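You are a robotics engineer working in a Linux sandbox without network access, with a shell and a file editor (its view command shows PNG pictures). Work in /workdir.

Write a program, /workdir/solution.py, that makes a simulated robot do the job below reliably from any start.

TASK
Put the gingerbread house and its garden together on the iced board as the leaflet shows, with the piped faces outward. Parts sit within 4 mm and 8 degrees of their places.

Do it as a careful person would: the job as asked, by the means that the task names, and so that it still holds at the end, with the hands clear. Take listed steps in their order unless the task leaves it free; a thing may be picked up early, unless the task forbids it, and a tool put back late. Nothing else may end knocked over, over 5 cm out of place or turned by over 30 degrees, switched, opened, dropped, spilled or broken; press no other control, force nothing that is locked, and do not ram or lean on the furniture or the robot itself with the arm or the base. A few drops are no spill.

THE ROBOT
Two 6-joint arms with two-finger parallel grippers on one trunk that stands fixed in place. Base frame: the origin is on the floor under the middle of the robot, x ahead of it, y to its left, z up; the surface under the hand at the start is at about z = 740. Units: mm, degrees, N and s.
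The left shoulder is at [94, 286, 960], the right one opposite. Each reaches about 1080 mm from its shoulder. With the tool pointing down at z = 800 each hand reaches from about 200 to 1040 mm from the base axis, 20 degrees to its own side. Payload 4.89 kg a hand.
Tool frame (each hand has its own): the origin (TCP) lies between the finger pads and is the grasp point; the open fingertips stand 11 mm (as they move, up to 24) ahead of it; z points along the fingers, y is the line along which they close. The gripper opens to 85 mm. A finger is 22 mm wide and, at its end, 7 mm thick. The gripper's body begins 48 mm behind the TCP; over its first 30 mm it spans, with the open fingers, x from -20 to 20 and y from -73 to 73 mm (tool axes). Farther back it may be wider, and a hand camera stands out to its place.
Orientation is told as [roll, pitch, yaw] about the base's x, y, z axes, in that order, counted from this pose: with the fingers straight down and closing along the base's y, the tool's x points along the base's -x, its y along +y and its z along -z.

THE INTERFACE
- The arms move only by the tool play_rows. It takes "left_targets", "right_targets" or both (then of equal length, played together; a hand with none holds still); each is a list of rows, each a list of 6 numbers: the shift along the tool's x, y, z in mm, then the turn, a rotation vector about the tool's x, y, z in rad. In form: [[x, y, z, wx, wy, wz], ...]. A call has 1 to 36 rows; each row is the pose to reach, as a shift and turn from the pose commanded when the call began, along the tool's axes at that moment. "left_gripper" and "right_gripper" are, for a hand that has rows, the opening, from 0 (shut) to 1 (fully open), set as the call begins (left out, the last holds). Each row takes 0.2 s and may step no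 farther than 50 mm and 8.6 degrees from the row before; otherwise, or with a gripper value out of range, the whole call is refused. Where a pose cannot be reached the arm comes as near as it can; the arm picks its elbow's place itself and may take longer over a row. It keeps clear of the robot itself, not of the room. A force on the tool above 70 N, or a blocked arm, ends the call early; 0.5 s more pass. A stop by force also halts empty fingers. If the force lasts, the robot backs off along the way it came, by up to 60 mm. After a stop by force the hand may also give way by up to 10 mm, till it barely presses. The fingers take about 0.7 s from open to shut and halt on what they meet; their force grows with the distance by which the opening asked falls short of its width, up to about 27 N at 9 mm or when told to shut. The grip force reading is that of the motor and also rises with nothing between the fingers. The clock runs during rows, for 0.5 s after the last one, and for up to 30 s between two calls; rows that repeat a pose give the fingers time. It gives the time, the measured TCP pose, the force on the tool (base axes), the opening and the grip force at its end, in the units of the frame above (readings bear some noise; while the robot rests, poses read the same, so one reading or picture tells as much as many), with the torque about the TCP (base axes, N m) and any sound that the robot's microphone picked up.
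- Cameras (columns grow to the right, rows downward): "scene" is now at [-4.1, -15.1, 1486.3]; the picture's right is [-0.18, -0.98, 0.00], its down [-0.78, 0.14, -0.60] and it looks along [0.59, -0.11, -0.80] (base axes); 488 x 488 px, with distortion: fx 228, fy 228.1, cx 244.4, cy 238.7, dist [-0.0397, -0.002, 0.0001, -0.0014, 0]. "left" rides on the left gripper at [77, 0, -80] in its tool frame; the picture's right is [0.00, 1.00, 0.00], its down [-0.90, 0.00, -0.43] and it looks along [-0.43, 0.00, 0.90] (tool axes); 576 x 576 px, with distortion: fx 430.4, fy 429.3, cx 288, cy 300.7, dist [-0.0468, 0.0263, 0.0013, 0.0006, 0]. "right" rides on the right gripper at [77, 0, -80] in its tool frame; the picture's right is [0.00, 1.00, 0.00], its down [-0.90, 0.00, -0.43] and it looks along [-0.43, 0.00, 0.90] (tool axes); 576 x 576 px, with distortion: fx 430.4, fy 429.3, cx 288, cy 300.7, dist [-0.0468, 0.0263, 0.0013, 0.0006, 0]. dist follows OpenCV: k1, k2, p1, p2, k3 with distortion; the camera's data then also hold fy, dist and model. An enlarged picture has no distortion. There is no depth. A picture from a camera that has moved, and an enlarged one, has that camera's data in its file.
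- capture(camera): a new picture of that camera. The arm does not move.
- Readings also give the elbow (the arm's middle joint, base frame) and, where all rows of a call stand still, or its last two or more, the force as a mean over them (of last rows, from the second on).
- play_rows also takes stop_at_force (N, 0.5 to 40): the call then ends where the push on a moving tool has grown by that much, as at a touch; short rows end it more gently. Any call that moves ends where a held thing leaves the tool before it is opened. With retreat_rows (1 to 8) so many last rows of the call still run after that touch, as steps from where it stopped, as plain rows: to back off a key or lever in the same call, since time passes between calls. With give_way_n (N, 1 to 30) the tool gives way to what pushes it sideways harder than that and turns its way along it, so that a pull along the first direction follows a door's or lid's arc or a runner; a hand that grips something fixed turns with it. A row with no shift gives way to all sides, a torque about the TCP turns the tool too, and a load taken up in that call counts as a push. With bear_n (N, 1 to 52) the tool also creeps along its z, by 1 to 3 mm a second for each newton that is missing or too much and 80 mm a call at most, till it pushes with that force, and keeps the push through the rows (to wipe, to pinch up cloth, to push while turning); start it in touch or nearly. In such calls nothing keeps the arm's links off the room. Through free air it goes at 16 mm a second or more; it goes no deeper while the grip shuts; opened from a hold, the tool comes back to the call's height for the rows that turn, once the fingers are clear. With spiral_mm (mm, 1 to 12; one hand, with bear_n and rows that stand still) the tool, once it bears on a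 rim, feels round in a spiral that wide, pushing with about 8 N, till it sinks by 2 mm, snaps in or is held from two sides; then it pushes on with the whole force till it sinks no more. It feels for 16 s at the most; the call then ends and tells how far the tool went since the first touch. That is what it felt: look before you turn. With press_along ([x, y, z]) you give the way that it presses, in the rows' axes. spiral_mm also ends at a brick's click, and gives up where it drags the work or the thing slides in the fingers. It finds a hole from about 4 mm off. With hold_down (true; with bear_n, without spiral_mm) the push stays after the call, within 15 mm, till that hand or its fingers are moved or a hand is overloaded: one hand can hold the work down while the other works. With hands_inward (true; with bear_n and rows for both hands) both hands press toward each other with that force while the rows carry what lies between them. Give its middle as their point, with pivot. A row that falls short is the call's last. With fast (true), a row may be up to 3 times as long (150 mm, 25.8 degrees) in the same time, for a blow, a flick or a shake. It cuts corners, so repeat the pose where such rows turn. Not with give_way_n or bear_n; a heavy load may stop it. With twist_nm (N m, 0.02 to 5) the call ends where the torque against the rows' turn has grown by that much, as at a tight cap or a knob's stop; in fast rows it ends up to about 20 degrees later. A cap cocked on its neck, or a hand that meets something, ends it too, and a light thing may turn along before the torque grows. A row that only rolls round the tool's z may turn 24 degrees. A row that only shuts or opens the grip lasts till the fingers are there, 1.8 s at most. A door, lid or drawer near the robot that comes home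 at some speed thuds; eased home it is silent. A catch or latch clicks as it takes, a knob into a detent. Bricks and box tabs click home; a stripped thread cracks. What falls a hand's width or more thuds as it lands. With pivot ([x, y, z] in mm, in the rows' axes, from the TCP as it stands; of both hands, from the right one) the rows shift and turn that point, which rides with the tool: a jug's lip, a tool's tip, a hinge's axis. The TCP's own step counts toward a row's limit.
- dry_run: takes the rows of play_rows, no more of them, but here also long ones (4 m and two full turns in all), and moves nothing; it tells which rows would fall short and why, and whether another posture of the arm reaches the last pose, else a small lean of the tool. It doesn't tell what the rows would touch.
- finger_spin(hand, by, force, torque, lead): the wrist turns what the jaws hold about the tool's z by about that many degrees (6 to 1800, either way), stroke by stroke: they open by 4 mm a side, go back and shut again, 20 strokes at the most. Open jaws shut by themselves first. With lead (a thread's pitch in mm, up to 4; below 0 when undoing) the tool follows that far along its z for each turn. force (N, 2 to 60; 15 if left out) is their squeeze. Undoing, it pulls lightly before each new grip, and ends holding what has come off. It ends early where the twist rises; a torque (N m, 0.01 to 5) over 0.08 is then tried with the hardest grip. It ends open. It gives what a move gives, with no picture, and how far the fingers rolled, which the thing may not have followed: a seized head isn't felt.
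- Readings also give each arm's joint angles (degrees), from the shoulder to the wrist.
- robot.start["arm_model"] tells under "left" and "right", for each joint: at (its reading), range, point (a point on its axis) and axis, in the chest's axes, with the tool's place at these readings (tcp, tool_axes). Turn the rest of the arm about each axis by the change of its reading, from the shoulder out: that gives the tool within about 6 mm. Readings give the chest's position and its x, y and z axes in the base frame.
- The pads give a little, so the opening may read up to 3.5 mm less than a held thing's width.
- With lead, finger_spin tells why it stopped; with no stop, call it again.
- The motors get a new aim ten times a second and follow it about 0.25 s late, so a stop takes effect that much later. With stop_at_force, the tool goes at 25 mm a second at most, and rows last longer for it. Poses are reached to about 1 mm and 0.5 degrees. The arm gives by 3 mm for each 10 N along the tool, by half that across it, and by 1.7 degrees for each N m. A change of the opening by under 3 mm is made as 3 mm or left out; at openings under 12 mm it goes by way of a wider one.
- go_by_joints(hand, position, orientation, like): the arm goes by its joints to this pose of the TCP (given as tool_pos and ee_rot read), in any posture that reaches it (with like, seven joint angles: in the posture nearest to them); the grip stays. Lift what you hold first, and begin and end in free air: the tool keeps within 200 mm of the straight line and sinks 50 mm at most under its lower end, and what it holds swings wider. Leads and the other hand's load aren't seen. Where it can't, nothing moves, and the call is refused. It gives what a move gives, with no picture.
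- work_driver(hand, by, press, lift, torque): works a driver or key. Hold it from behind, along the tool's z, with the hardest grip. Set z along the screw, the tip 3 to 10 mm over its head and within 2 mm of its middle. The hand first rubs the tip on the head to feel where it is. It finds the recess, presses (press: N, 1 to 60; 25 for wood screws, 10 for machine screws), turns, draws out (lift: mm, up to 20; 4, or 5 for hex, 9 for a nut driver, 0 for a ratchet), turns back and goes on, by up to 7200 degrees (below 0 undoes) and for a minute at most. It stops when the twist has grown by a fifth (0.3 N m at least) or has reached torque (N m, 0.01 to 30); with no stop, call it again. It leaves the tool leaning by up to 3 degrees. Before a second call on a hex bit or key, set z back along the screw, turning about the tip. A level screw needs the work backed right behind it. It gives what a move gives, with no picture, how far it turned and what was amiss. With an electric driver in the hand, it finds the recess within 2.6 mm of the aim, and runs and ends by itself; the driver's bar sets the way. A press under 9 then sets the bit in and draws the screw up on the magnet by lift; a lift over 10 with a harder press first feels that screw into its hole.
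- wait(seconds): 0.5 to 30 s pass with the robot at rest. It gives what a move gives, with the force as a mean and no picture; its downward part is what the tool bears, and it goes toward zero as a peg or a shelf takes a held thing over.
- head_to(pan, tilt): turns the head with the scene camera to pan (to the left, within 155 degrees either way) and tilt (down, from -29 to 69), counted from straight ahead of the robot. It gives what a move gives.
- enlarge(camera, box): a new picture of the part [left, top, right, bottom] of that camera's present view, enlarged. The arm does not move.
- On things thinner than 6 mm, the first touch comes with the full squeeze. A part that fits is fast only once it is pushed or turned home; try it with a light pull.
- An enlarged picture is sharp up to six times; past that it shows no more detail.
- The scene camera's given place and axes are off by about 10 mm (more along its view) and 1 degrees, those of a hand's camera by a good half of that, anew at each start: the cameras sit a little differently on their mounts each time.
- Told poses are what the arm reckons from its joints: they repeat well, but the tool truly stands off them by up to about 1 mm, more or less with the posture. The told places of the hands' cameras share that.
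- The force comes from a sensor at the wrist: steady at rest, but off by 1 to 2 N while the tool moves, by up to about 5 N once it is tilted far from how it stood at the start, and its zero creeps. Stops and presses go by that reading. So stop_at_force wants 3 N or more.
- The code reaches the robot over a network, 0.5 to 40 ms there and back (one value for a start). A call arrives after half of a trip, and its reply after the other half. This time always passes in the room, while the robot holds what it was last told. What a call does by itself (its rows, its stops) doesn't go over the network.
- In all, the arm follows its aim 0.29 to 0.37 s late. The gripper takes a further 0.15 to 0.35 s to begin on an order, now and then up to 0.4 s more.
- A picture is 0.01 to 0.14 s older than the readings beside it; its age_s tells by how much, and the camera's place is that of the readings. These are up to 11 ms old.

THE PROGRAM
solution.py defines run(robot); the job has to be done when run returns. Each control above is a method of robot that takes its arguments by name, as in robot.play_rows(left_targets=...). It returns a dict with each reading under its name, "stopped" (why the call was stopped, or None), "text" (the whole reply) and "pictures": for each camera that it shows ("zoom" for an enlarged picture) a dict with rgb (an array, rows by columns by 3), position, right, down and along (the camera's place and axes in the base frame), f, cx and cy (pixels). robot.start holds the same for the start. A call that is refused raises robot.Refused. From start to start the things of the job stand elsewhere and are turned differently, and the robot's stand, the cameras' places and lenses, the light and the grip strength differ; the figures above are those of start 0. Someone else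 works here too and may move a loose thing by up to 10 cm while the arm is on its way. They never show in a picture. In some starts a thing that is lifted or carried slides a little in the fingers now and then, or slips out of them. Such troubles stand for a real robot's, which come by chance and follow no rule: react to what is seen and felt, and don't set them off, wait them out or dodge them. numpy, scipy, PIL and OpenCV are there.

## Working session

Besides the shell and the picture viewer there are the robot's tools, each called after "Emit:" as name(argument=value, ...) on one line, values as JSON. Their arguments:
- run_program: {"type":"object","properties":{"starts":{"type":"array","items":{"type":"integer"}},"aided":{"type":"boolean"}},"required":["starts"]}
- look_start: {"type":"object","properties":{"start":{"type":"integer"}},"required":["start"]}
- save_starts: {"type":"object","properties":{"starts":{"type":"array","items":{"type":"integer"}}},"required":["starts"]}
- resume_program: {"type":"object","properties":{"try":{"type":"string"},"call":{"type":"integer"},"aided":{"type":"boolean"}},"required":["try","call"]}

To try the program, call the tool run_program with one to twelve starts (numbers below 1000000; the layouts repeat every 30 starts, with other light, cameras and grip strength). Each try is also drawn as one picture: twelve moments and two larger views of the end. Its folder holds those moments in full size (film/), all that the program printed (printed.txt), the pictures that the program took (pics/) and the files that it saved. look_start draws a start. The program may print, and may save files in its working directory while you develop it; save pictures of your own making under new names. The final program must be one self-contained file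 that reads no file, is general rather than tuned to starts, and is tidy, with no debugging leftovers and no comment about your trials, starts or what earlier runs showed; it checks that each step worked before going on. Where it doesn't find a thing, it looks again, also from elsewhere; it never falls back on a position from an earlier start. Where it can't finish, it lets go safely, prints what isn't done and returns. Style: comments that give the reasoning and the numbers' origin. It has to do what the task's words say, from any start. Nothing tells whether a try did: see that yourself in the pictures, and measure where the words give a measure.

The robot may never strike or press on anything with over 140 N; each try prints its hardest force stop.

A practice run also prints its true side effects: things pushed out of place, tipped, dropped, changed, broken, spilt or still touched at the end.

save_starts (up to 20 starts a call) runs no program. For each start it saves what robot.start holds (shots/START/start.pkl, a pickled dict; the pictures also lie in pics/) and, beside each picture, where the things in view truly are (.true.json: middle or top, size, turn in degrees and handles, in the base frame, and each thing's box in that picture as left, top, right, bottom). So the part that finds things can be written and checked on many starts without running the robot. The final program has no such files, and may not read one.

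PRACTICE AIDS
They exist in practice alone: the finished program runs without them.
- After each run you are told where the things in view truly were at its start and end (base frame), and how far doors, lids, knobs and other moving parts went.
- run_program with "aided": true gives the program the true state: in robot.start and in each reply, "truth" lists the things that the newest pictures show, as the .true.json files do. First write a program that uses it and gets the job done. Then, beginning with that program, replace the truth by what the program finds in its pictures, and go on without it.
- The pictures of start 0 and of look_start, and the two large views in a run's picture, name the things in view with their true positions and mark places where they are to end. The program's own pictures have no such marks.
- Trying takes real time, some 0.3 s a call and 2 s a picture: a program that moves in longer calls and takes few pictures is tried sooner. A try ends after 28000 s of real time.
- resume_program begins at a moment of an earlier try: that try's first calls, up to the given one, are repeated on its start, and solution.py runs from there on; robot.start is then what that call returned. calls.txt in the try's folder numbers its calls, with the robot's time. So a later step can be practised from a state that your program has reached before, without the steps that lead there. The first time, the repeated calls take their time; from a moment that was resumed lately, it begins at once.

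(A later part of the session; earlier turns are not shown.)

```bash
cd /workdir; cat src/d_arm.py src/e_plan.py
```

```text
# ---------------------------------------------------------- arms and grippers
# Link lengths are those of robot.start["arm_model"]; the joint that never moves is left out.

HANDS = ("left", "right")
UPPER_ARM, FOREARM, WRIST, HAND_LENGTH, OFFSET = 425.0, 392.0, 100.0, 242.0, 134.0
DOWN = np.diag([-1.0, 1.0, -1.0])  # the tool's axes at roll = pitch = yaw = 0
# Inside the joints' ranges, and clear of the stretched elbow and the straight wrist, where the arm is hard to steer.
JOINT_LOW = np.array([-120, -60, 8, -55, 22, -173.5])
JOINT_HIGH = np.array([120, 105, 150, 200, 158, 173.5])
# The hand camera in the tool frame: the picture's right, down and view, and its place.
CAMERA = frame(np.array([[0, 1, 0], [-0.9018, 0, -0.4322], [-0.4322, 0, 0.9018]]).T, (76.9, 0, -79.1))


def shoulder_of(hand):
    return np.array([60.0, -420.0 if hand == "right" else 420.0, 960.0])


def dot(a, b):
    return np.einsum("...i,...i", a, b)


def joints_for(hand, tools):
    """Joint angles (..., 6) with the elbow up for tool poses (..., 4, 4); NaN where the arm is too short."""
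    side = 1 if hand == "right" else -1
    x, z = tools[..., :3, 0], tools[..., :3, 2]
    wrist = tools[..., :3, 3] - HAND_LENGTH * z - shoulder_of(hand)
    with np.errstate(invalid="ignore"):
        swing = np.arctan2(wrist[..., 1], wrist[..., 0])
        swing = swing - np.arcsin(OFFSET * side / np.linalg.norm(wrist[..., :2], axis=-1))
        out = np.stack([np.cos(swing), np.sin(swing), 0 * swing], -1)
        across = cross(Z, out)
        link = unit(cross(z, across))
        forearm_end = wrist - WRIST * link
        far, high = dot(forearm_end, out), forearm_end[..., 2]
        elbow = np.arccos((far ** 2 + high ** 2 - UPPER_ARM ** 2 - FOREARM ** 2) / (2 * UPPER_ARM * FOREARM))
    lift = np.arctan2(far, high) - np.arctan2(FOREARM * np.sin(elbow), UPPER_ARM + FOREARM * np.cos(elbow))
    nod = lift + elbow - np.arctan2(-link[..., 2], dot(link, out))
    lean = np.arccos(np.clip(side * dot(z, across), -1, 1))
    roll = side * np.arctan2(-dot(x, cross(z, link)), -dot(x, link))
    return np.degrees(np.stack([side * swing, lift, elbow, nod, lean, roll], -1))


def in_range(joints):
    return np.all((joints >= JOINT_LOW) & (joints <= JOINT_HIGH), -1)


def skeleton(hand, joints):
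    """Tool poses, and the arm's links as (start, end, radius), for joint angles (..., 6)."""
    side = 1 if hand == "right" else -1
    swing, lift, elbow, nod, lean, roll = np.moveaxis(np.radians(joints)[..., None], -2, 0)
    out = np.cos(swing) * X + np.sin(side * swing) * Y
    across = side * cross(Z, out)
    pitch = lift + elbow - nod
    link = out * np.cos(pitch) - Z * np.sin(pitch)
    z = across * np.cos(lean) - (Z * np.cos(pitch) + out * np.sin(pitch)) * np.sin(lean)
    x = -link * np.cos(roll) - cross(z, link) * np.sin(side * roll)
    root = shoulder_of(hand) + 0 * out
    bend = root + UPPER_ARM * (out * np.sin(lift) + Z * np.cos(lift))
    end = bend + FOREARM * (out * np.sin(lift + elbow) + Z * np.cos(lift + elbow))
    wrist = end + OFFSET * across + WRIST * link
    tools = np.tile(np.eye(4), (*x.shape[:-1], 1, 1))
    tools[..., :3, :] = np.stack([x, cross(z, x), z, wrist + HAND_LENGTH * z], -1)
    links = [(root + 138 * across, bend + 138 * across, 50), (bend + 147 * across, bend + 27 * across, 58),
             (bend + 7 * across, end + 7 * across, 39), (end - 13 * across, end + OFFSET * across, 41),
             (end + OFFSET * across - 20 * link, wrist, 41), (wrist - 20 * z, wrist + 105 * z, 41)]
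    return tools, links


def tip_reach(opening):
    """How far the fingertips stand ahead of the TCP: they swing on 57.5 mm links, from 11 when open to 24."""
    return np.sqrt(57.5 ** 2 - (opening / 2 - 5.7) ** 2) - 33.1


def fingers(opening):
    """Both fingers with their links, as measured on pictures of one hand taken by the other."""
    def bar(a, b, half_width):
        return [(x, y + 6.5 * np.cos(t), z + 6.5 * np.sin(t))
                for x in (-half_width, half_width) for y, z in (a, b) for t in np.arange(8) * np.pi / 4]

    face, tip, crank = opening / 2, tip_reach(opening), np.radians(39 - 45.8 * opening / 85)
    knuckle = (30.6 + 31.7 * np.cos(crank), -83.5 + 31.7 * np.sin(crank))
    bone = ((7.5, 7, 6), (7.5, 12.5, 8), (13.5, 31, 48), (13.5, 31, 56), (13.5, 2, 50))
    finger = [list(itertools.product((-11, 11), (face, face + 7), (tip - 37.5, tip))),
              [(side * x, face + y, tip - z) for x, y, z in bone for side in (-1, 1)],
              bar((face + 25.5, tip - 51), knuckle, 14), bar((13.2, -77.5), (face + 7.5, tip - 44.5), 19.5),
              bar((30.6, -83.5), knuckle, 6)]
    return [np.multiply(piece, (1, side, 1)) for piece in finger for side in (-1, 1)]


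@functools.lru_cache(None)
def gripper(opening, hand=None):
    """The fingers with the palm, the plug on its one side, the camera on the other, and the wrist's flange."""
    pieces = [[(x, side * y, z) for x in (-16, 16) for side in (-1, 1) for y, z in ((14, -48), (43, -78), (38, -100))],
              list(itertools.product((-56, -30), (-17, 17), (-121, -83))),
              [(x, y, z) for y in (-14, 14) for x, z in ((86, -83), (62, -94), (37, -126), (73, -118), (98, -105))]]
    solids = [Solid(piece, "gripper", fitted=False) for piece in fingers(opening) + pieces]
    solids.append(rod((0, 0, -100), (0, 0, -165), 39, "gripper", fitted=False))
    return Body("gripper", solids, pose=np.eye(4), hand=hand)


@functools.lru_cache(None)
def skin(body):
    """Points about 6 mm apart on a body's surface, with all its corners."""
    points = [body.corners]
    for solid in body.solids:
        for a, b, c in solid.corners[ConvexHull(solid.corners).simplices]:
            u, v = np.meshgrid(*(np.linspace(0, 1, int(np.linalg.norm(p - a) / 3) + 2) for p in (b, c)))
            points.append((a + u[..., None] * (b - a) + v[..., None] * (c - a))[u + v <= 1.001])
    points = np.concatenate(points)
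    kept = np.unique(np.round(points / 6), axis=0, return_index=True)[1]
    return points[np.union1d(kept, np.arange(len(body.corners)))]


def clearance(points, radius, bodies, far):
    """The least gap of balls of a radius (one, or one each) to the table and the bodies, up to `far`."""
    radius = np.broadcast_to(radius, points.shape[:-1]).ravel()
    points = np.ascontiguousarray(points.reshape(-1, 3).T)  # numpy is much faster along rows
    least = min(far, np.min(points[2] - radius) - TABLE)
    if not bodies:
        return least
    poses = np.array([body.pose for body in bodies])
    middles = np.einsum("nij,nj->ni", poses[:, :3, :3], [body.middle for body in bodies]) + poses[:, :3, 3]
    spans = np.einsum("nij,nj->ni", np.abs(poses[:, :3, :3]), [body.half for body in bodies])
    apart = np.maximum(points.min(1) - middles - spans, middles - spans - points.max(1)).max(1) - radius.max()
    for i in np.argsort(apart):
        if apart[i] >= least or least < -3:
            break
        body, local = bodies[i], poses[i, :3, :3].T @ (points - poses[i, :3, 3:])
        near = (np.abs(local - body.middle[:, None]) - body.half[:, None]).max(0) - radius < least
        if near.any():
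            least = min(least, np.min(body.distance(local[:, near].T) - radius[near]))
    return least


def arm_clearance(hand, joints, bodies, far):
    """The least gap of an arm's links, taken as strings of balls, for joint angles (n, 6)."""
    centres, radii = [], []
    for (start, end, radius), count in zip(skeleton(hand, joints)[1], (16, 6, 20, 8, 6, 6)):
        centres.append(start[:, None] + (end - start)[:, None] * np.linspace(0, 1, count)[:, None])
        radii += [radius] * count
    return clearance(np.concatenate(centres, 1), np.array(radii), bodies, far)


def swept(points, poses):
    """Points (m, 3) as they stand at each of some poses (n, 4, 4)."""
    poses = np.asarray(poses)
    return points @ poses[:, :3, :3].transpose(0, 2, 1) + poses[:, None, :3, 3]


# ------------------------------------------------------------------ planning
# A part goes from rest to rest in one hand. Where no single grasp suits both its rest and its place, it is
# set down on a rack in between and taken anew. Costs are plain scores: 1 is a slight drawback.

PLAY = 9      # the open jaws are this much wider than the part
BACK = 55.0   # the empty hand comes and goes this far along its fingers
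REGRASP = 7.0

# The tool's pose in the part's frame, and the part's width between the pads.
Grasp = collections.namedtuple("Grasp", "tool width cost")
# A pose of the part at rest, and the shifts (base axes) by which it leaves that pose; the first just frees it.
Seat = collections.namedtuple("Seat", "pose way cost")
Move = collections.namedtuple("Move", "hand grasp take put last")


def grasps_at(tips, width, cost):
    """The two grasps, camera on either side, whose fingertips stand at a pose with z against the approach."""
    tool = tips @ frame(DOWN) @ shift(0, 0, -tip_reach(width))
    return [Grasp(tool, width, cost), Grasp(tool @ turn(Z, 180), width, cost)]


def biscuit_grasps(part):
    """Grasps of the two faces, all round the upper outline; large pad contact near the middle is best."""
    grasps = []
    pad = np.array([(x, 0, z) for x in np.arange(-10, 11, 2) for z in np.arange(1, 37, 2)])  # 4 mm2 each
    fine = part.kind == "fence"  # it has the least room, so it gets the most choice
    for lean, aside in itertools.product(np.arange(-60, 61, 7.5 if fine else 15), range(-60, 61, 5 if fine else 10)):
        start = shift(part.middle) @ turn(Y, lean) @ shift(aside, 0, 200)
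        entry = part.cast(start[:3, 3], -start[None, :3, 2])[0][0]
        for depth in (11, 15, 20, 26, 32) if np.isfinite(entry) else ():
            tips = start @ shift(0, 0, -entry - depth)
            touching = apply(tips, pad)[part.distance(apply(tips, pad)) < 0]
            if len(touching) >= 40 and touching[:, 2].min() > 16:
                cost = (lean / 40) ** 2 + (touching[:, 0].mean() / 30) ** 2 + 150 / len(touching)
                grasps += grasps_at(tips, 7, cost)
    if part.kind == "fence":  # by its ends, the hand is slim toward the house
        for lean, z in itertools.product(range(-24, 25, 2), (17, 21)):
            grasps += grasps_at(shift(0, 0, z) @ turn(X, lean) @ turn(Z, 90), 56, (z / 17) ** 2 + (lean / 40) ** 2)
    return grasps


def candy_grasps():
    """The pads' lowest corner reaches only a little past the middle, as the roofs' edges stand there."""
    grasps = []
    for x, lean, roll in itertools.product((0, -20, 20, -45, 45), range(-45, 46, 15), range(-30, 31, 15)):
        edge = -11 * np.sign(lean)
        tips = turn(X, roll) @ shift(x, 0, -4 - abs(lean) / 25) @ turn(Y, lean) @ shift(edge, 0, 0)
        grasps += grasps_at(tips, 10, (lean / 25) ** 2 + (roll / 20) ** 2 + (x / 40) ** 2)
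    return grasps


def lollipop_grasps():
    """Grasps of the ball. To stand a lying lollipop up, the hand takes it at a slant, pointing along the stick."""
    grasps = []
    for lean in (0, 12, -12, 24, -24, 36, -36):
        grasps += grasps_at(turn(Y, lean) @ shift(0, 0, -14), 23, (lean / 25) ** 2)
    for swing, lean in itertools.product(range(0, 360, 15), (0, 12, 22, 30, 38, 46, 54)):
        if abs(np.sin(np.radians(swing))) < 0.9:  # else the stick would meet a pad
            # The pad's lower corner stays 2.3 mm above the ground. Shallow grasps, also with one finger
            # raised, are for a ball that lies against an edge.
            inset = (BALL - 2.3) / (np.cos(np.radians(lean)) + np.sin(np.radians(lean)))
            for roll, depth in ((0, inset), (0, 4.5), (16, 4), (-16, 4))[:4 if lean < 40 else 1]:
                tips = inv(LYING) @ turn(Z, swing) @ turn(Y, -lean) @ turn(X, roll)
                cost = 0.5 + (lean / 50) ** 2 + 4 * np.sin(np.radians(swing)) ** 2 + (3 if depth < 5 else 0)
                below, above = grasps_at(tips @ shift(11 - inset, 0, -depth), 23, cost)
                grasps += [above, below._replace(cost=cost + lean / 10)]  # from below the ball hides the stick
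    return grasps


@functools.lru_cache(None)
def grasps_of(part):
    grasps = {"candy": candy_grasps, "lollipop": lollipop_grasps}.get(part.kind, lambda: biscuit_grasps(part))()
    return [g for g in grasps if gripper(g.width + PLAY).distance(apply(inv(g.tool), skin(part))).min() > 0.5]


def straight_up(pose, height, cost=0.0):
    return Seat(pose, np.array([Z * height, Z * (height + 18)]), cost)


def seats_at(part, pose, height=17):
    """The seats that are one and the same rest, as the part's shape doesn't tell them apart."""
    if part.kind == "lollipop" and pose[2, 2] > 0.9:
        return [straight_up(turn_in_place(pose, angle), height) for angle in range(0, 360, 15)]
    if part.kind == "lollipop":
        side = unit(np.cross(pose[:3, 2], Z))
        pose = frame(np.c_[np.cross(side, pose[:3, 2]), side, pose[:3, 2]], pose[:3, 3])
    if part.kind == "candy":
        side = unit(np.cross(Z, pose[:3, 0]))
        pose = frame(np.c_[pose[:3, 0], side, np.cross(pose[:3, 0], side)], pose[:3, 3])
        return [straight_up(pose @ turn(Z, end) @ turn(X, roll), height) for end in (0, 180) for roll in (0, -15, 15)]
    return [straight_up(pose, height)]


def turn_in_place(pose, angle):
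    return shift(pose[:3, 3]) @ turn(Z, angle) @ frame(pose[:3, :3])


def final_seats(part, place):
    """How a part may be let go so that it ends at its place."""
    if part.kind == "gable":  # it comes down past the whole height of the walls
        return seats_at(part, place, 74)
    if part.kind == "candy":  # the fingers can't follow it all the way into the ridge
        return seats_at(part, shift(0, 0, 5) @ place)
    if part.kind == "roof":  # with its top raised, a finger under it clears the other roof
        return [straight_up(place @ turn(X, angle), 14, angle / 8) for angle in range(0, 25, 4)]
    if part.kind == "fence":
        # It may come in level under the roofs' overhang, lean away from them, and drop the last few mm.
        front = -place[:3, 1] * 35
        ways = ([Z * 17, Z * 35], [Z * 17, front + Z * 17, front + Z * 50])
        return [Seat(shift(0, 0, short) @ place @ turn(X, lean), np.array(way) - Z * short,
                     (short + lean + len(way)) / 3) for short, lean, way in itertools.product((0, 4), (0, 4), ways)]
    return seats_at(part, place)


def spare_rests(part, racks, others, spots):
    """Free places where the part can wait for a new grasp: on the racks, or at bare `spots` of the table."""
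    garden = racks[1].pose
    if part.kind == "lollipop":
        poses = [garden @ shift(x, -60, RACK_FLOOR + STICK) for x in (-40, 40)]
        poses += [shift(spot + Z * BALL) @ turn(Z, angle) @ LYING
                  for spot in (*apply(garden, [(0, -60, RACK_FLOOR)]), *spots) for angle in range(0, 360, 20)]
    elif part.kind == "candy":
        poses = [garden @ shift(x, y, 24) for x in (-40, 40) for y in (0, 60, 120)]
    else:
        slots = [rack.pose @ shift(x, y, RACK_FLOOR) for rack in racks for y in rack.slots
                 for x in ((0,) if part.half[0] > 30 else (-45, 0, 45))]
        poses = [slot @ turn(Z, angle) for slot in slots for angle in (0, 180)]
    loose = [body for body in others if body not in racks]
    return [seats_at(part, pose) for pose in poses
            if clearance(apply(shift(0, 0, 9) @ pose, skin(part)), 0, loose, 8) >= 8
            and (pose[2, 2] > 0.9 or clearance(apply(shift(0, 0, 4) @ pose, skin(part)), 0, racks, 3) >= 3)]


def strain(hand, tools):
    """The cost of reaching tool poses: endless out of reach, and growing toward the joints' limits."""
    joints = joints_for(hand, tools)
    room = np.minimum(joints - JOINT_LOW, JOINT_HIGH - joints)
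    return np.where(in_range(joints), np.sum((1 - room / (20, 20, 20, 20, 20, 4)).clip(0) ** 2, -1) * 2, np.inf)


def crowding(hand, grasp, seat, others):
    """The cost of how near arm and hand come to other things at a seat, empty and loaded; endless if too near."""
    tool = seat.pose @ grasp.tool
    empty = [tool @ shift(0, 0, -back) for back in (0, 12, 30, BACK)]
    corners = np.r_[[np.zeros(3)], seat.way]
    loaded = [shift(a + (b - a) * k) @ tool for a, b in zip(corners, corners[1:]) for k in (0.5, 1)]
    room = 8.0
    for poses, play, every in (([tool], PLAY, 5), ([tool], PLAY, 1), (empty[1:], PLAY, 1), (loaded, 0, 1)):
        points = skin(gripper(grasp.width + play))[::every]
        # The fingertips' places are known best; all behind them gets a margin.
        room = clearance(swept(points, poses), np.where(points[:, 2] > 16, 0, 1.0), others, room)
        if room < 0.5:
            return np.inf
        if every > 1:
            arm = arm_clearance(hand, joints_for(hand, np.array([tool, empty[-1], loaded[-1]])), others, 35)
            if arm < 4:
                return np.inf
    return 10 / (room + 0.5) - 10 / 8.5 + 100 / arm - 100 / 35


def plan_moves(part, goal, spares, others, shunned=(), at_first=None):
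    """The cheapest moves that bring a part to one of the goal's seats, and their cost.

    This is Dijkstra's search over rests and grasps. Crowding is slow to work out, so that is only done when a
    candidate comes to the front of the queue. `shunned` lists the (hand, grasp) that have failed. With
    `at_first`, the first move is made among these bodies instead, and only to a spare rest.
    """
    grasps = grasps_of(part)
    tools = np.array([grasp.tool for grasp in grasps])
    rests = [seats_at(part, part.pose), goal, *spares]
    seats = [seat for rest in rests for seat in rest]
    rest_of = np.repeat(np.arange(len(rests)), [len(rest) for rest in rests])
    cost = np.zeros((2, len(grasps), len(seats)))
    for (h, hand), (s, seat) in itertools.product(enumerate(HANDS), enumerate(seats)):
        at = seat.pose @ tools
        ends = np.array([at, at @ shift(0, 0, -BACK), *(shift(v) @ at for v in seat.way)])
        # With the fingers nearer to level than 25 degrees, the wrist would come too close to the table.
        cost[h, :, s] = np.where(at[:, 2, 2] < -0.42, strain(hand, ends).max(0) + seat.cost, np.inf)
    own = np.array([[g.cost + 3 * sum(hand == h and g is other for h, other in shunned) for g in grasps]
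                    for hand in HANDS])
    put_cost = np.where(rest_of == 0, np.inf, cost + np.where(rest_of == 1, 0, REGRASP))
    ahead = put_cost.min(2)
    queue, order, done = [], itertools.count(), set()

    def push(total, guess, *entry):
        if np.isfinite(total + guess):
            heapq.heappush(queue, (total + guess, next(order), total, guess, *entry))

    def take_from(rest, total, path):
        for h, g, s in np.argwhere(np.isfinite(cost + ahead[..., None]) & (rest_of == rest)):
            push(total + own[h, g] + cost[h, g, s], ahead[h, g], False, (*path, (h, g, s)))

    @functools.lru_cache(None)
    def crowded(h, g, s, early):
        return np.inf if early and rest_of[s] == 1 else crowding(HANDS[h], grasps[g], seats[s], early or others)

    take_from(0, 0.0, ())
    while queue:
        _, _, total, guess, checked, path = heapq.heappop(queue)
        h, g, s = path[-1]
        holding = len(path) % 2
        early = tuple(at_first) if at_first and len(path) <= 2 else None
        state = (h, g, bool(early)) if holding else rest_of[s]
        if state in done:
            continue
        if not checked:
            push(total + crowded(h, g, s, early), guess, True, path)
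            continue
        done.add(state)
        if holding:
            for s in np.flatnonzero(np.isfinite(put_cost[h, g])):
                push(total + put_cost[h, g, s], 0.0, False, (*path, (h, g, s)))
        elif state == 1:
            return total, [Move(HANDS[h], grasps[g], seats[s], seats[to], rest_of[to] == 1)
                           for (h, g, s), (_, _, to) in zip(path[::2], path[1::2])]
        else:
            take_from(state, total, path)
    return np.inf, []


def open_spots(kit, count=5):
    """Places on the table amid the kit, well apart, with room for a lollipop and the fingers round it."""
    hull = ConvexHull(np.concatenate([apply(body.pose, body.corners)[:, :2] for body in kit])).equations
    grid = np.array([(x, y, TABLE) for x in range(300, 1000, 15) for y in range(-700, 700, 15)])
    grid = grid[(grid[:, :2] @ hull[:, :2].T + hull[:, 2]).max(1) < -30]
    room = np.min([body.distance(apply(inv(body.pose), grid + Z * 5)) - 25 * (body.name == "leaflet") for body in kit], 0)
    spots = []
    while len(spots) < count and room.max() > 32:
        spots.append(grid[room.argmax()])
        room[np.linalg.norm(grid - spots[-1], axis=1) < 110] = 0
    return spots


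def raised(hand, joints, level):
    """The arm swung up about its shoulder, keeping the tool's attitude, until the TCP is at a level."""
    steps = joints - np.outer(np.arange(0, 60, 0.5), (0, 1, 0, 1, 0, 0))
    steps = steps[:max(1, np.argmin(np.r_[np.all((steps > JOINT_LOW - 1)[:, [1, 3]], 1), False]))]
    return steps[np.argmax(np.r_[skeleton(hand, steps[:-1])[0][:, 2, 3] >= level, True])]


def between(hand, start, end):
    """Joint angles from one posture to another, so close that the tool steps 35 mm or 7 degrees at most."""
    tools = skeleton(hand, np.linspace(start, end, 21))[0]
    most = max(max(distance / 35, angle / 7) for distance, angle in map(gap, tools, tools[1:]))
    return np.linspace(start, end, int(20 * most) + 2)[1:]


def plan_route(hand, start, goal, points, bodies):
    """The lowest clear way up, across and down, as three arrays of tool poses; None if there is none.

    `points` are those of the gripper and its load, in the tool frame.
    """
    def room(joints):
        finer = np.r_[joints, (joints[1:] + joints[:-1]) / 2]
        hand_room = min(clearance(apply(tool, points), 0, bodies, 30) for tool in skeleton(hand, finer)[0])
        return np.array([hand_room, arm_clearance(hand, finer, bodies, 30)])

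    ends = joints_for(hand, np.array([start, goal]))
    if not np.isfinite(ends).all():
        return None
    # Going up and down may be as tight as the ends themselves are; going across wants 25 mm.
    wanted = [np.minimum(room(ends[:1]) - 2, 6), 25, np.minimum(room(ends[1:]) - 2, 6)]
    for level in range(int(TABLE) + 200, int(TABLE) + 600, 40):
        first, second = (raised(hand, end, level) for end in ends)
        legs = [between(hand, ends[0], first), between(hand, first, second), between(hand, second, ends[1])]
        if all(np.all(room(legs[i]) >= wanted[i]) for i in (1, 0, 2)):
            return [skeleton(hand, leg)[0] for leg in legs]
    return None
```

```bash
cd /workdir; cat src/f_find.py src/g_robot.py
```

```text
# ------------------------------------------------------------------- searching
# To find a thing anywhere, the pictures are mapped onto level planes over all that the arms can reach.

CELL = 4.0
PLANE = np.stack(np.meshgrid(np.arange(150, 1250, CELL), np.arange(-850, 850, CELL), 0, indexing="ij"), -1)[:, :, 0]


def plan_view(sight, shot, height):
    """The colours of a shot on the level plane at a height over the table, and where they are valid."""
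    pixels = shot.pixels(apply(inv(sight.eye(shot)), PLANE + Z * (TABLE + height))).clip(-9, 9999).astype(np.float32)
    valid = np.ones(shot.size[::-1], np.uint8)
    for body in shot.grippers:
        for corners in (apply(sight.seen_from(shot, body), solid.corners) for solid in body.solids):
            if corners[:, 2].min() > 5:
                cv2.fillConvexPoly(valid, cv2.convexHull(shot.pixels(corners).astype(np.int32)), 0)
    valid = cv2.erode(valid, np.ones((21, 21), np.uint8), borderValue=0)
    return shot.colours(pixels), cv2.remap(valid, pixels[..., 0], pixels[..., 1], cv2.INTER_NEAREST)


def slopes(sight, shots, material, height):
    """Per cell of a plane, the direction in which a material's cue rises, as a vector up to 1 long."""
    # From afar, wood must be told from biscuit as well as from the table: it is the yellower of the two.
    feature, least = (lambda c: c[..., 1] - c[..., 2], 14) if material == "wood" else CUES[material]
    total, count = np.zeros((*PLANE.shape[:2], 2), np.float32), 0.3
    for shot in shots:
        colours, valid = plan_view(sight, shot, height)
        slope = np.stack(np.gradient(cv2.GaussianBlur(feature(colours), (0, 0), 1.2)), -1) * valid[..., None]
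        total += slope / np.sqrt(np.sum(slope ** 2, -1, keepdims=True) + (least / 3) ** 2)
        count = count + valid[..., None]
    return cv2.GaussianBlur((total / count).astype(np.float32), (0, 0), 0.8).transpose(2, 0, 1)


def peaks(scores, count, apart):
    """The indices of the highest points of a map that lie some cells apart."""
    scores = scores.copy()
    for _ in range(count):
        i, j = np.unravel_index(scores.argmax(), scores.shape)
        yield i, j
        scores[max(i - apart, 0):i + apart + 1, max(j - apart, 0):j + apart + 1] = -np.inf


def likely_poses(sight, shots, body, count=3):
    """Poses on the table at which the edges of a body's plainest material lie on steps of that material's cue."""
    material = {"board": "sheet", "leaflet": "ink"}.get(body.name, "wood")
    probes = []
    for solid in (*body.solids, *body.marks):
        for point, along in solid.edges[:, :2] if solid.material == material else ():
            across = unit(np.cross(along, Z))
            probes.append((point, across * np.sign(across @ (point - solid.corners.mean(0)))))
    points, outward = np.moveaxis(np.random.default_rng(0).permutation(probes)[:90], 1, 0)
    heights = (points[:, 2] / 16).round() * 16
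    rim = int(np.linalg.norm(points[:, :2], axis=1).max() / CELL) + 2
    maps = {h: np.pad(slopes(sight, shots, material, h), ((0, 0), (rim, rim), (rim, rim))) for h in set(heights)}
    rows, columns = PLANE.shape[:2]
    angles = np.arange(0, 360, 4)
    scores = np.zeros((len(angles), *PLANE[::2, ::2].shape[:2]), np.float32)
    for score, angle in zip(scores, angles):
        cells = (apply(turn(Z, angle), points) / CELL).round().astype(int) + rim
        for (i, j, _), (x, y, _), h in zip(cells, apply(turn(Z, angle), outward).tolist(), heights):
            slope = maps[h][:, i:i + rows:2, j:j + columns:2]
            score -= x * slope[0] + y * slope[1]
    return [shift(PLANE[2 * i, 2 * j] + Z * TABLE) @ turn(Z, angles[scores[:, i, j].argmax()])
            for i, j in peaks(scores.max(0), count, 2)]


def likely_balls(sight, shots, colour, count=4):
    """Places of round spots that have more of a colour than nearly all around them."""
    weights = np.float32((1, -2, 1) if colour == "red" else (-0.2, 1.2, -1))
    heights = BALL + np.array([0, RACK_FLOOR, 20])  # on the table, on a rack, on its rails or the board
    scores = []
    for height in heights:
        total, seen = 0, 1
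        for shot in shots:
            colours, valid = plan_view(sight, shot, height)
            tint = cv2.GaussianBlur(colours @ weights, (0, 0), 0.9)
            ring = [np.roll(tint, (4.4 * heading(a)[:2]).round().astype(int), (0, 1)) for a in range(0, 360, 45)]
            total, seen = total + (tint - np.sort(ring, 0)[-2]).clip(0) * valid, seen + valid
        scores.append(total / seen)
    scores = np.array(scores)
    return [PLANE[i, j] + Z * (TABLE + heights[scores[:, i, j].argmax()]) for i, j in peaks(scores.max(0), count, 5)]


def fit_lollipop(sight, shots, part, reach):
    """Fit the ball, turn the stick to the pale streak that runs from it, and fit the whole.

    `reach` is how far off the ball may be, in mm. Returns the share of the outline that matches.
    """
    ball = Body("ball", part.solids[:1], pose=part.pose, hand=part.hand)
    others = Sight([ball if body is part else body for body in sight.bodies])
    others.mounts = sight.mounts
    pixels = max(reach * shot.f / np.linalg.norm(sight.seen_from(shot, ball)[:3, 3]) for shot in shots)
    others.fit(shots, [ball], {ball: (reach, reach, reach, 0, 0, 0)}, (int(pixels) + 4, int(pixels / 2) + 3, 3, 2))
    k = np.arange(5000) + 0.5  # directions about 3 degrees apart
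    ways = np.sqrt(1 - (1 - k / 2500) ** 2)[:, None] * heading(137.508 * k) + (1 - k / 2500)[:, None] * Z
    lengths = np.arange(BALL + 4, STICK + 7, 3.5)
    streak = np.zeros(len(ways))
    for shot in shots:
        pose = sight.seen_from(shot, ball)
        stick = apply(pose, ways[:, None] * lengths[:, None])
        aside = unit(cross(stick, ways[:, None] @ pose[:3, :3].T)) * 5.5
        on, *beside = (CUES["sugar"][0](shot.colours(shot.pixels(stick + aside * k).clip(-9, 9999))) for k in (0, -1, 1))
        # Beyond the tip the streak has to end, which tells how steep the stick is.
        streak += (on - np.maximum(*beside)).clip(0, 0.15) @ np.where(lengths < STICK + 1, 1, -1)
    if not part.hand:  # the stick can't lie within a rack or the board
        for body in (body for body in others.bodies if body.pose is not None and body is not ball):
            for length in (30, STICK - 3):
                streak[body.distance(apply(inv(body.pose) @ ball.pose, ways * length)) < 0] = 0
    axis = -ways[streak.argmax()]
    part.set(ball.pose @ turn(unit(np.cross(Z, axis)), np.degrees(np.arccos(axis[2]))), hand=part.hand)
    return sight.fit(shots, [part], {part: (2, 2, 2, 10, 10, 0)}, (6, 4, 3, 2))[part]


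def find_lollipop(sight, shots, part):
    """Find a lollipop anywhere; tells whether that worked."""
    others = [body for body in sight.bodies if body is not part and body.pose is not None and not body.hand]
    for place in likely_balls(sight, shots, part.materials[0]):
        part.set(shift(place))
        if fit_lollipop(sight, shots, part, 6) > 0.7 and clearance(part.pose[None, :3, 3], 6, others, 1) > 0:
            return True
    part.set(None)
    return False


def find_stand(sight, shots, body):
    """Find the board, a rack or the leaflet anywhere, with what it carries; tells whether that worked."""
    seen = [body] + [other for other in sight.bodies if other.carrier is body]
    angles = (0,) if body.name == "leaflet" else (0, 180)  # a half turn doesn't change the others' outlines
    mounts = sight.mounts
    tried = [(0.62, None, mounts)]  # the least share of the outlines that has to match
    for pose in likely_poses(sight, shots, body):
        for angle in angles:
            body.set(pose @ turn(Z, angle))
            sight.mounts = dict(mounts)
            shares = sight.fit(shots, seen, {body: (15, 15, 0, 0, 0, 5), **sight.doubts}, (12, 7, 4, 2))
            tried.append((np.mean(list(shares.values())), body.pose, sight.mounts))
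        if max(entry[0] for entry in tried) > 0.75:
            break
    _, body.local, sight.mounts = max(tried, key=lambda entry: entry[0])
    return body.pose is not None


# ------------------------------------------------------------------ controls


class Mishap(Exception):
    """A step didn't go as planned."""


def polyline(corners, step):
    """Poses from the first corner through the others, at most `step` mm and 4 degrees apart."""
    poses = []
    for start, end in zip(corners, corners[1:]):
        distance, angle = gap(start, end)
        count, whole = int(max(distance / step, angle / 4)) + 1, to_step(inv(start) @ end)
        poses += [start @ from_step(whole * (i + 1) / count) for i in range(count)]
    return poses


class Arms:
    """The robot's controls, in poses of the base frame."""

    def __init__(self, robot):
        self.robot = robot
        self.read(robot.start)
        self.lenses = {camera: Shot(camera, picture) for camera, picture in robot.start["pictures"].items()}
        self.cameras = {hand: inv(self.tools[hand]) @ self.lenses[hand].told for hand in HANDS}

    def read(self, reply):
        self.reading = reply
        self.tools = {hand: frame(Rotation.from_euler("xyz", reply[hand + "_ee_rot"], degrees=True).as_matrix() @ DOWN,
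                                  reply[hand + "_tool_pos"]) for hand in HANDS}
        return reply["stopped"]

    def width(self, hand):
        return self.reading[hand + "_gripper_width"]

    def play(self, hand, poses, **options):
        """Pass through poses and rest at the last. Returns why the robot stopped short, if it did."""
        poses = [*poses, poses[-1]]
        for first in range(0, len(poses), 24):  # 24 rows of 7 degrees stay under half a turn
            rows = [to_step(inv(self.tools[hand]) @ pose).tolist() for pose in poses[first:first + 24]]
            if self.read(self.robot.play_rows(**{hand + "_targets": rows}, **options)):
                return self.reading["stopped"]
        return None

    def line(self, hand, goal, step=12.0, **options):
        return self.play(hand, polyline([self.tools[hand], goal], step), **options)

    @staticmethod
    def must(stopped):
        if stopped:
            raise Mishap(f"the arm stopped: {stopped}")

    def settle(self, hand, goal):
        """Go to a pose and take out what the joints' play leaves over."""
        for _ in range(3):
            stopped = self.line(hand, goal)
            distance, angle = gap(self.tools[hand], goal)
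            if stopped or distance + 1.5 * angle < 0.55:  # a degree counts as it does 85 mm from the TCP
                return stopped
        return None

    def feel_in(self, hand):
        """Bear down lightly and feel round for the slot."""
        self.read(self.robot.play_rows(**{hand + "_targets": [[0.0] * 6] * 5}, bear_n=8, spiral_mm=3,
                                       press_along=(-self.tools[hand][2, :3]).tolist()))

    def jaws(self, hand, opening):
        self.read(self.robot.play_rows(**{hand + "_targets": [[0.0] * 6] * 3, hand + "_gripper": opening / 85}))

    def shoot(self, camera, box=None):
        reply = self.robot.enlarge(camera=camera, box=box) if box else self.robot.capture(camera=camera)
        shot = Shot(camera, reply["pictures"]["zoom" if box else camera])
        if camera in HANDS:  # the camera's place is told more finely than the tool's
            self.tools[camera] = shot.told @ inv(self.cameras[camera])
        shot.tools = dict(self.tools)
        shot.grippers = [gripper(min(round(self.width(hand)), 85), hand) for hand in HANDS]
        return shot
```

```bash
cd /workdir; cat src/h_cell.py src/i_job.py; cat hooks.py; cat build.py exp4.py vf.py
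```

```text
# ----------------------------------------------------------- moving and looking
# One hand works while the other waits high at its own side and lends its camera. That second view matters:
# a hand's own camera sees the biscuit that it holds edge-on.

SIDE = {"left": 1, "right": -1}
OTHER = {"left": "right", "right": "left"}
AHEAD = 25.6  # a hand's camera looks this much farther ahead than its fingers point
# Spreads for Sight.fit.
STANDING = (3, 3, 0.5, 0, 0, 1)         # a rack or the board, near where it was last seen
SLOTTED = (2.5, 1, 0.4, 3, 0.4, 1)      # a biscuit, in the play of its slot
ASKANCE = (0.7, 0.7, 0.7, 0.12, 0.12, 0.12)  # a far camera, whose arm's errors show at that distance


def camera_at(place, azimuth, tilt):
    """The tool pose that puts its camera at a place, looking some degrees off straight down toward an azimuth."""
    return shift(place) @ turn(Z, azimuth) @ turn(Y, AHEAD - tilt) @ frame(DOWN) @ shift(-CAMERA[:3, 3])


class Cell:
    """The robot and the kit as far as it is known, with the ways of moving among it and of seeing it."""

    def __init__(self, robot):
        self.arms = Arms(robot)
        self.board, self.racks = make_board(), [make_house_rack(), make_garden_rack()]
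        self.kit = [self.board, *self.racks, make_leaflet()]
        self.parts = make_parts(*self.racks)
        self.sight = Sight(self.kit + self.parts)
        self.level = TABLE

    def obstacles(self, without=None):
        return [body for body in self.sight.bodies if body.pose is not None and not body.hand and body is not without]

    def load(self, hand):
        return next((part for part in self.parts if part.hand == hand), None)

    def travel(self, hand, goal):
        """Take a hand, with what it holds, up, across and down to a pose."""
        points, load = skin(gripper(round(self.arms.width(hand))))[::2], self.load(hand)
        if load:
            points = np.r_[points, apply(load.pose, skin(load))]
        legs = plan_route(hand, self.arms.tools[hand], goal, points, self.obstacles())
        if legs is None:
            raise Mishap(f"the {hand} hand has no clear way")
        self.arms.must(self.arms.play(hand, np.concatenate(legs)))

    def watch(self, hand, point):
        """Take a hand to its lookout, out of the other's way, with a point well within its picture."""
        place = np.array([450, 500 * SIDE[hand], 1330])
        ray = point - place
        now = self.arms.tools[hand] @ CAMERA
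        if np.linalg.norm(now[:3, 3] - place) > 20 or unit(ray) @ now[:3, 2] < np.cos(np.radians(13)):
            tilt = np.degrees(np.arccos(-unit(ray)[2]))
            self.travel(hand, camera_at(place, np.clip(bearing(ray), -110, 110), min(tilt + 5, 60)))

    def close_up(self, camera, point, radius):
        """An enlarged picture of what lies within a radius of a point; six times is the most that is sharp."""
        lens = self.arms.lenses[camera]
        told = self.arms.tools[camera] @ self.arms.cameras[camera] if camera in HANDS else lens.told
        seen = apply(inv(told @ self.sight.mounts[camera]), point)
        half = np.clip(radius * lens.f / seen[2], lens.size[0] / 12, lens.size[0] / 2 - 1)
        middle = lens.pixels(seen).clip(half, lens.size - half)
        return self.arms.shoot(camera, np.r_[middle - half, middle + half].round().tolist())

    def look(self, hand, point, radius=110):
        """Pictures of a place from the working hand, from the other hand's lookout and from the head."""
        self.watch(OTHER[hand], point)
        return [self.arms.shoot(hand), self.close_up(OTHER[hand], point, radius), self.close_up("scene", point, radius)]

    def fit(self, shots, free, reaches=(16, 9, 4, 2)):
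        """Fit bodies, with what they carry, to pictures; all but the first picture may be slightly askance."""
        bodies = [body for body in self.sight.bodies if body in free or body.carrier in free]
        for body in set(free) & set(self.kit):  # each posture's own error in height mustn't add up
            body.local[2, 3] = self.level
        mounts = dict(self.sight.mounts)
        shares = self.sight.fit(shots, bodies, {**free, **{shot.camera: ASKANCE for shot in shots[1:]}}, reaches)
        self.sight.mounts = mounts
        return shares

    def overviews(self):
        """Batches of pictures of the table from high above; each batch is from other places than the last."""
        batches = [[(560, 90, 0, 22), (600, 330, 0, 32), (450, 500, -50, 42)],
                   [(520, 450, 40, 32), (600, 200, -35, 10), (450, 500, -75, 25)],
                   [(640, 0, 20, 25), (500, 300, 90, 15), (450, 500, -20, 30)]]
        for batch in batches:
            shots = []
            for hand in HANDS:
                self.watch(OTHER[hand], np.array([750, 0, TABLE]))
                for x, y, azimuth, tilt in batch:
                    self.travel(hand, camera_at((x, y * SIDE[hand], 1340), azimuth * SIDE[hand], tilt))
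                    shots.append(self.arms.shoot(hand))
            yield shots

    def views(self, hand, point, distance, count):
        """Clear poses that show a point from a distance, with the wrist turned as differently as can be."""
        poses = [camera_at((0, 0, 0), azimuth, tilt)
                 for azimuth in range(-150, 151, 25) for tilt in (-10, 5, 20, 35, 50)]
        poses = np.array([shift(point - apply(pose @ CAMERA, (0, -0.1 * distance, distance))) @ pose for pose in poses])
        poses = [pose for pose in poses[strain(hand, poses) < 1]
                 if clearance(apply(pose, skin(gripper(85))), 0, self.obstacles(), 30) >= 30
                 and arm_clearance(hand, joints_for(hand, pose[None]), self.obstacles(), 40) >= 40]
        chosen = [frame(DOWN)]
        while poses and len(chosen) <= count:
            chosen.append(max(poses, key=lambda pose: min(gap(pose, other)[1] for other in chosen)))
        return sorted(chosen[1:], key=lambda pose: joints_for(hand, pose)[5])

    def survey(self):
        """Find the kit, and measure the hand cameras' mounts on it."""
        for hand in HANDS:  # nothing is known yet, so the hands first rise clear of the table
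            self.arms.must(self.arms.line(hand, shift(0, 0, max(1200 - self.arms.tools[hand][2, 3], 0))
                                          @ self.arms.tools[hand], 35))
        far = []
        for batch in self.overviews():
            far += batch
            if all([body.pose is not None or find_stand(self.sight, far, body) for body in self.kit]):
                break
        else:
            raise Mishap("the board, a rack or the leaflet is nowhere to be seen")
        near = []
        for hand in HANDS[::-1]:
            rack = min(self.racks, key=lambda body: np.linalg.norm(body.pose[:3, 3] - shoulder_of(hand)))
            self.watch(OTHER[hand], self.board.pose[:3, 3])
            for body, count in ((rack, 3), (self.board, 2)):
                for pose in self.views(hand, body.pose[:3, 3] + Z * 30, 330, count):
                    self.travel(hand, pose)
                    near.append(self.arms.shoot(hand))
        free = {**{body: (5, 5, 0.3, 0, 0, 1) for body in self.kit}, **{hand: self.sight.doubts[hand] for hand in HANDS}}
        self.watch(HANDS[0], self.board.pose[:3, 3])
        self.sight.fit(far + near, self.obstacles(), free, (14, 8, 4, 2))
        for radius in (900, 400):  # the head's camera is first aimed roughly, on a wide picture
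            head = [self.close_up("scene", self.board.pose[:3, 3], radius)]
            self.sight.fit(head, self.obstacles(), {"scene": self.sight.doubts["scene"]}, (14, 9, 6, 4, 2))
        self.sight.doubts = {}
        self.level = np.mean([body.pose[2, 3] for body in self.kit[:3]])
        for part in self.parts:
            if part.pose is None:
                find_lollipop(self.sight, far + near, part)


# --------------------------------------------------------------------- the job

TOUCH = 5.0  # N; well above the force reading's error, and harmless to a biscuit


class Job(Cell):
    """Takes the parts to their places."""

    def measure(self, hand, part):
        """Look at a part that is at rest and refine its pose. Returns the share of its outline that matches."""
        shots = self.look(hand, apply(part.pose, part.middle))
        stands = {body: STANDING for body in self.kit[:3]
                  if body.distance(apply(inv(body.pose), part.pose[None, :3, 3]))[0] < 90}
        spread = {"lollipop": (2, 2, 2, 6, 6, 0), "candy": (3, 2, 2, 0, 2, 2), "roof": (2, 2, 2, 3, 2, 2)}
        return self.fit(shots, {**stands, part: spread.get(part.kind, SLOTTED)})[part]

    def take(self, part, move):
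        hand, grasp, arms = move.hand, move.grasp, self.arms
        part.set(move.take.pose, part.carrier)
        self.watch(OTHER[hand], part.pose[:3, 3])
        arms.jaws(hand, grasp.width + PLAY)
        self.travel(hand, part.pose @ grasp.tool @ shift(0, 0, -BACK))
        if self.measure(hand, part) < 0.5:
            raise Mishap(f"the {part.name} isn't where it was")
        tool = part.pose @ grasp.tool
        if part.kind == "lollipop":  # only the ball's place matters to the fingers
            tool[:3, :3] = (move.take.pose @ grasp.tool)[:3, :3]
            tool[:3, 3] = apply(frame(move.take.pose[:3, :3], part.pose[:3, 3]), grasp.tool[:3, 3])
        arms.must(arms.line(hand, tool @ shift(0, 0, -40)))
        arms.must(arms.line(hand, tool, 5, stop_at_force=TOUCH))
        arms.settle(hand, tool)
        # A lollipop dents from 8 N on; asking 3 mm less than its width gives 4 N.
        arms.jaws(hand, grasp.width - 3 if part.kind == "lollipop" else 0)
        held = inv(arms.tools[hand]) @ part.pose
        pivot = np.zeros(3) if part.kind == "lollipop" else apply(inv(held), (0, 0, 12)) * (1, 0, 1)
        part.set(shift(0, -apply(held, pivot)[1], 0) @ held, hand=hand, pivot=pivot)
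        self.check_grip(hand, grasp)
        tool = arms.tools[hand]
        arms.must(arms.play(hand, polyline([tool, *(shift(v) @ tool for v in move.take.way)], 8)))

    def check_grip(self, hand, grasp):
        # The pads give by up to 3.5 mm; on a lollipop, by 2 mm, which is 1 mm short of what was asked.
        width = self.arms.width(hand)
        if not grasp.width - (2.6 if grasp.width == 23 else 3.6) < width < grasp.width + 1.5:
            raise Mishap(f"the {hand} hand holds nothing of the expected width")

    def sight_in(self, hand, part, stand, point):
        """Look at a held part over its seat, and refine the poses of both."""
        shots = self.look(hand, point, 60 + part.radius * 0.7)
        spread = {"lollipop": (1.5, 1.5, 1.5, 8, 8, 0), "candy": (3, 1, 1, 0, 3, 3)}
        free = {part: spread.get(part.kind, (1, 0.7, 1, 0.6, 0.8, 0.6))}
        if stand:
            free[stand] = STANDING
        shares = self.fit(shots, free)
        if min(shares[body] for body in free) < 0.4:
            raise Mishap(f"the {part.name} or its seat isn't where it should be")

    def put(self, part, move):
        hand, arms, seat = move.hand, self.arms, move.put
        stand = next((body for body in self.kit[:3]
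                      if np.all(np.abs(apply(inv(body.pose), seat.pose[:3, 3])[:2]) < body.half[:2])), None)
        on_stand = inv(stand.pose) @ seat.pose if stand else None

        def tool(way=np.zeros(3)):
            return shift(way) @ (stand.pose @ on_stand if stand else seat.pose) @ inv(part.pose)

        self.watch(OTHER[hand], seat.pose[:3, 3])
        self.travel(hand, tool(seat.way[-1]))
        self.check_grip(hand, move.grasp)
        point = apply(seat.pose, part.middle) + seat.way[0] / 2
        self.sight_in(hand, part, stand, point)
        arms.must(arms.play(hand, polyline([arms.tools[hand], *map(tool, seat.way[::-1])], 8)))
        for attempt in range(3):
            arms.settle(hand, tool(seat.way[0]))
            self.sight_in(hand, part, stand, point)
            arms.settle(hand, tool(seat.way[0]))
            arms.line(hand, tool(), 2.5, stop_at_force=TOUCH)
            if part.kind == "lollipop":  # so lightly held, it would give way unfelt
                self.sight_in(hand, part, stand, point)
            elif attempt and arms.tools[hand][2, 3] - tool()[2, 3] > 2.5:
                arms.feel_in(hand)
            if arms.tools[hand][2, 3] - tool()[2, 3] < 2.5:
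                break
        else:
            raise Mishap(f"the {part.name} doesn't go into its seat")
        self.let_go(hand, part, move, stand)
        if move.last:
            part.set(self.board.pose @ part.place if part.kind in ("roof", "candy") else part.pose, self.board)
        self.measure(hand, part)

    def let_go(self, hand, part, move, stand):
        arms = self.arms
        part.set(arms.tools[hand] @ part.pose, stand)
        arms.jaws(hand, move.grasp.width + PLAY)
        arms.must(arms.line(hand, arms.tools[hand] @ shift(0, 0, -BACK), 6))

    def plan(self, part):
        others = self.obstacles(without=part)
        spares = spare_rests(part, self.racks, others, open_spots(self.kit))
        return plan_moves(part, final_seats(part, self.board.pose @ part.place), spares, others)[1]

    def bring(self, part):
        moves = self.plan(part)
        if not moves:
            raise Mishap(f"no grasp brings the {part.name} to its place")
        for move in moves:
            self.take(part, move)
            self.put(part, move)


def run(robot):
    job = Job(robot)
    job.survey()
    for part in job.parts:
        job.bring(part)


# ---- dev hooks
import pickle, time, traceback, os
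np.set_printoptions(suppress=True, precision=2, linewidth=170)
_LOG = open('log.txt', 'w'); _N = [0]; _ROBOT = [None]; _JOB = [None]; _SHOTS = {}
def log(*a):
    print(*a, file=_LOG, flush=True)
def _deg(p): return to_step(p) * [1, 1, 1, 57.3, 57.3, 57.3]
def _state(S): return dict(mounts=dict(S.mounts), bodies={b.name: (b.local, b.carrier.name if b.carrier else None, b.hand) for b in S.bodies})
_shoot = Arms.shoot
def shoot(self, camera, box=None):
    s = _shoot(self, camera, box); s.n = len(_SHOTS); _SHOTS[s.n] = 1
    pickle.dump(dict(camera=camera, told=s.told, f=s.f, centre=s.centre, rgb=s.rgb.clip(0, 255).round().astype('u1'), tools=s.tools, w={h: self.width(h) for h in HANDS}), open('s%03d.pkl' % s.n, 'wb'))
    return s
Arms.shoot = shoot
_fit = Sight.fit
def fit(self, shots, bodies, free, reaches=(10, 6, 3, 2)):
    if not _JOB[0] or self is not _JOB[0].sight or self.doubts and len(bodies) < 9: return _fit(self, shots, bodies, free, reaches)
    a = _state(self); r = _fit(self, shots, bodies, free, reaches); b = _state(self); _N[0] += 1
    pickle.dump(dict(before=a, after=b, shots=[s.n for s in shots], bodies=[x.name for x in bodies], free={getattr(k, 'name', k): v for k, v in free.items()}, reaches=reaches), open('f%03d.pkl' % _N[0], 'wb'))
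    log('   fit', _N[0], [s.n for s in shots][:3], *['%s %s %.2f;' % (k.name, _deg(inv(a['bodies'][k.name][0]) @ k.local).round(1), r.get(k, -1)) for k in free if not isinstance(k, str)])
    return r
Sight.fit = fit
_read = Arms.read
_CALL = [0]
def read(self, reply):
    r = _read(self, reply)
    if r: log('   STOP call', _CALL[0], r[:90], reply['left_ft_force'], reply['right_ft_force'])
    if reply.get('sound'): log('   SOUND', reply['sound'])
    return r
Arms.read = read
class _Count:
    def __init__(s, r): s.r = r; s.start = r.start; s.Refused = r.Refused
    def __getattr__(s, k):
        def f(**kw):
            _CALL[0] += 1; return getattr(s.r, k)(**kw)
        return f
def _wrap(cls, name, after=None):
    f = getattr(cls, name)
    def g(self, *a, **k):
        t = time.time(); log(name, 'call', _CALL[0], *[x.name if isinstance(x, Body) else (x.hand, 'last' if x.last else 'spare', 'tilt %d/%d' % tuple(np.degrees(np.arccos(-(s.pose @ x.grasp.tool)[2, 2].clip(-1, 1))) for s in (x.take, x.put))) if isinstance(x, Move) else x if isinstance(x, str) else '' for x in a])
        r = f(self, *a, **k)
        if after: after(self, r, *a)
        if time.time() - t > (10 if name == 'plan' else 80): log('  ', name, 'took %.0fs' % (time.time() - t))
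        return r
    setattr(cls, name, g)
def _placed(job, r, part, move):
    if move.last: log('   => off', _deg(inv(job.board.pose @ part.place) @ part.pose))
def _surveyed(job, r):
    log('   mounts', *[_deg(job.sight.mounts[h]) for h in HANDS]); log('  ', *['%s %s %.1f;' % (b.name, b.pose[:3, 3].round(1), bearing(b.pose[:3, 0])) for b in job.kit + job.parts[-2:] if b.pose is not None])
_wrap(Job, 'take', lambda j, r, p, m: log('   width %.1f force %.1f' % (j.arms.width(m.hand), j.arms.reading[m.hand + '_grip_force'])))
_wrap(Job, 'put', _placed); _wrap(Job, 'plan'); _wrap(Job, 'survey', _surveyed); _wrap(Arms, 'feel_in', lambda a, r, h: log(a.reading['text'][:400]))
_init = Job.__init__
def init(self, robot):
    _init(self, robot); _JOB[0] = self
Job.__init__ = init
_minit = Mishap.__init__
def minit(self, *a):
    log('MISHAP call', _CALL[0], *a); Exception.__init__(self, *a)
Mishap.__init__ = minit
_run = run
def run(robot):
    t = time.time()
    try: _run(_Count(robot))
    except Exception: log(traceback.format_exc()[-600:]); print(traceback.format_exc()[-90:])
    log('real %.0fs' % (time.time() - t))
import sys,glob
fs=sorted(glob.glob('/workdir/src/*.py'))
args=sys.argv[1:]
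if args and args[0].startswith('-'):
    fs=[f for f in fs if f.split('/')[-1][0]<=args[0][1]];args=args[1:]
open('/workdir/solution.py','w').write(''.join(open(f).read() for f in fs+args))

def restore(robot, r):
    for c in('left','right','scene'): robot.start['pictures'][c]=robot.capture(camera=c)['pictures'][c]
    job=Job(robot)
    f=pickle.load(open(r,'rb'))['after'];B={b.name:b for b in job.sight.bodies};job.sight.mounts=dict(f['mounts']);job.sight.doubts={}
    for k,(l,c,h) in f['bodies'].items(): B[k].local,B[k].carrier,B[k].hand=l,B.get(c),h
    return job
# vf.py RUN size fit[:when[:partname]] ... -> pics/a.png
from dev import *
ims=[];lab=[];size=int(sys.argv[2])
for a in sys.argv[3:]:
    a=a.split(':');S,B,sh,f=getfit(sys.argv[1],int(a[0]),'before' if len(a)>1 and a[1]=='b' else 'after')
    for k in sh[:3]:
        box=None
        if len(a)>2:
            b=[B[n] for n in B if a[2] in n][0];p=apply(S.seen_from(k,b),b.corners);px=k.pixels(p);c=(px.min(0)+px.max(0))/2;r=min(max(px.max(0)-px.min(0))*.5+50,288);c=c.clip(r,576-r);box=np.r_[c-r,c+r].astype(int)
        ims.append(draw(S,k,None,size/(576 if box is None else box[2]-box[0]),box=box));lab.append(a[0]+k.camera)
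mont(ims,min(len(ims),max(2,1600//size)),'pics/a.png',size,lab)
```

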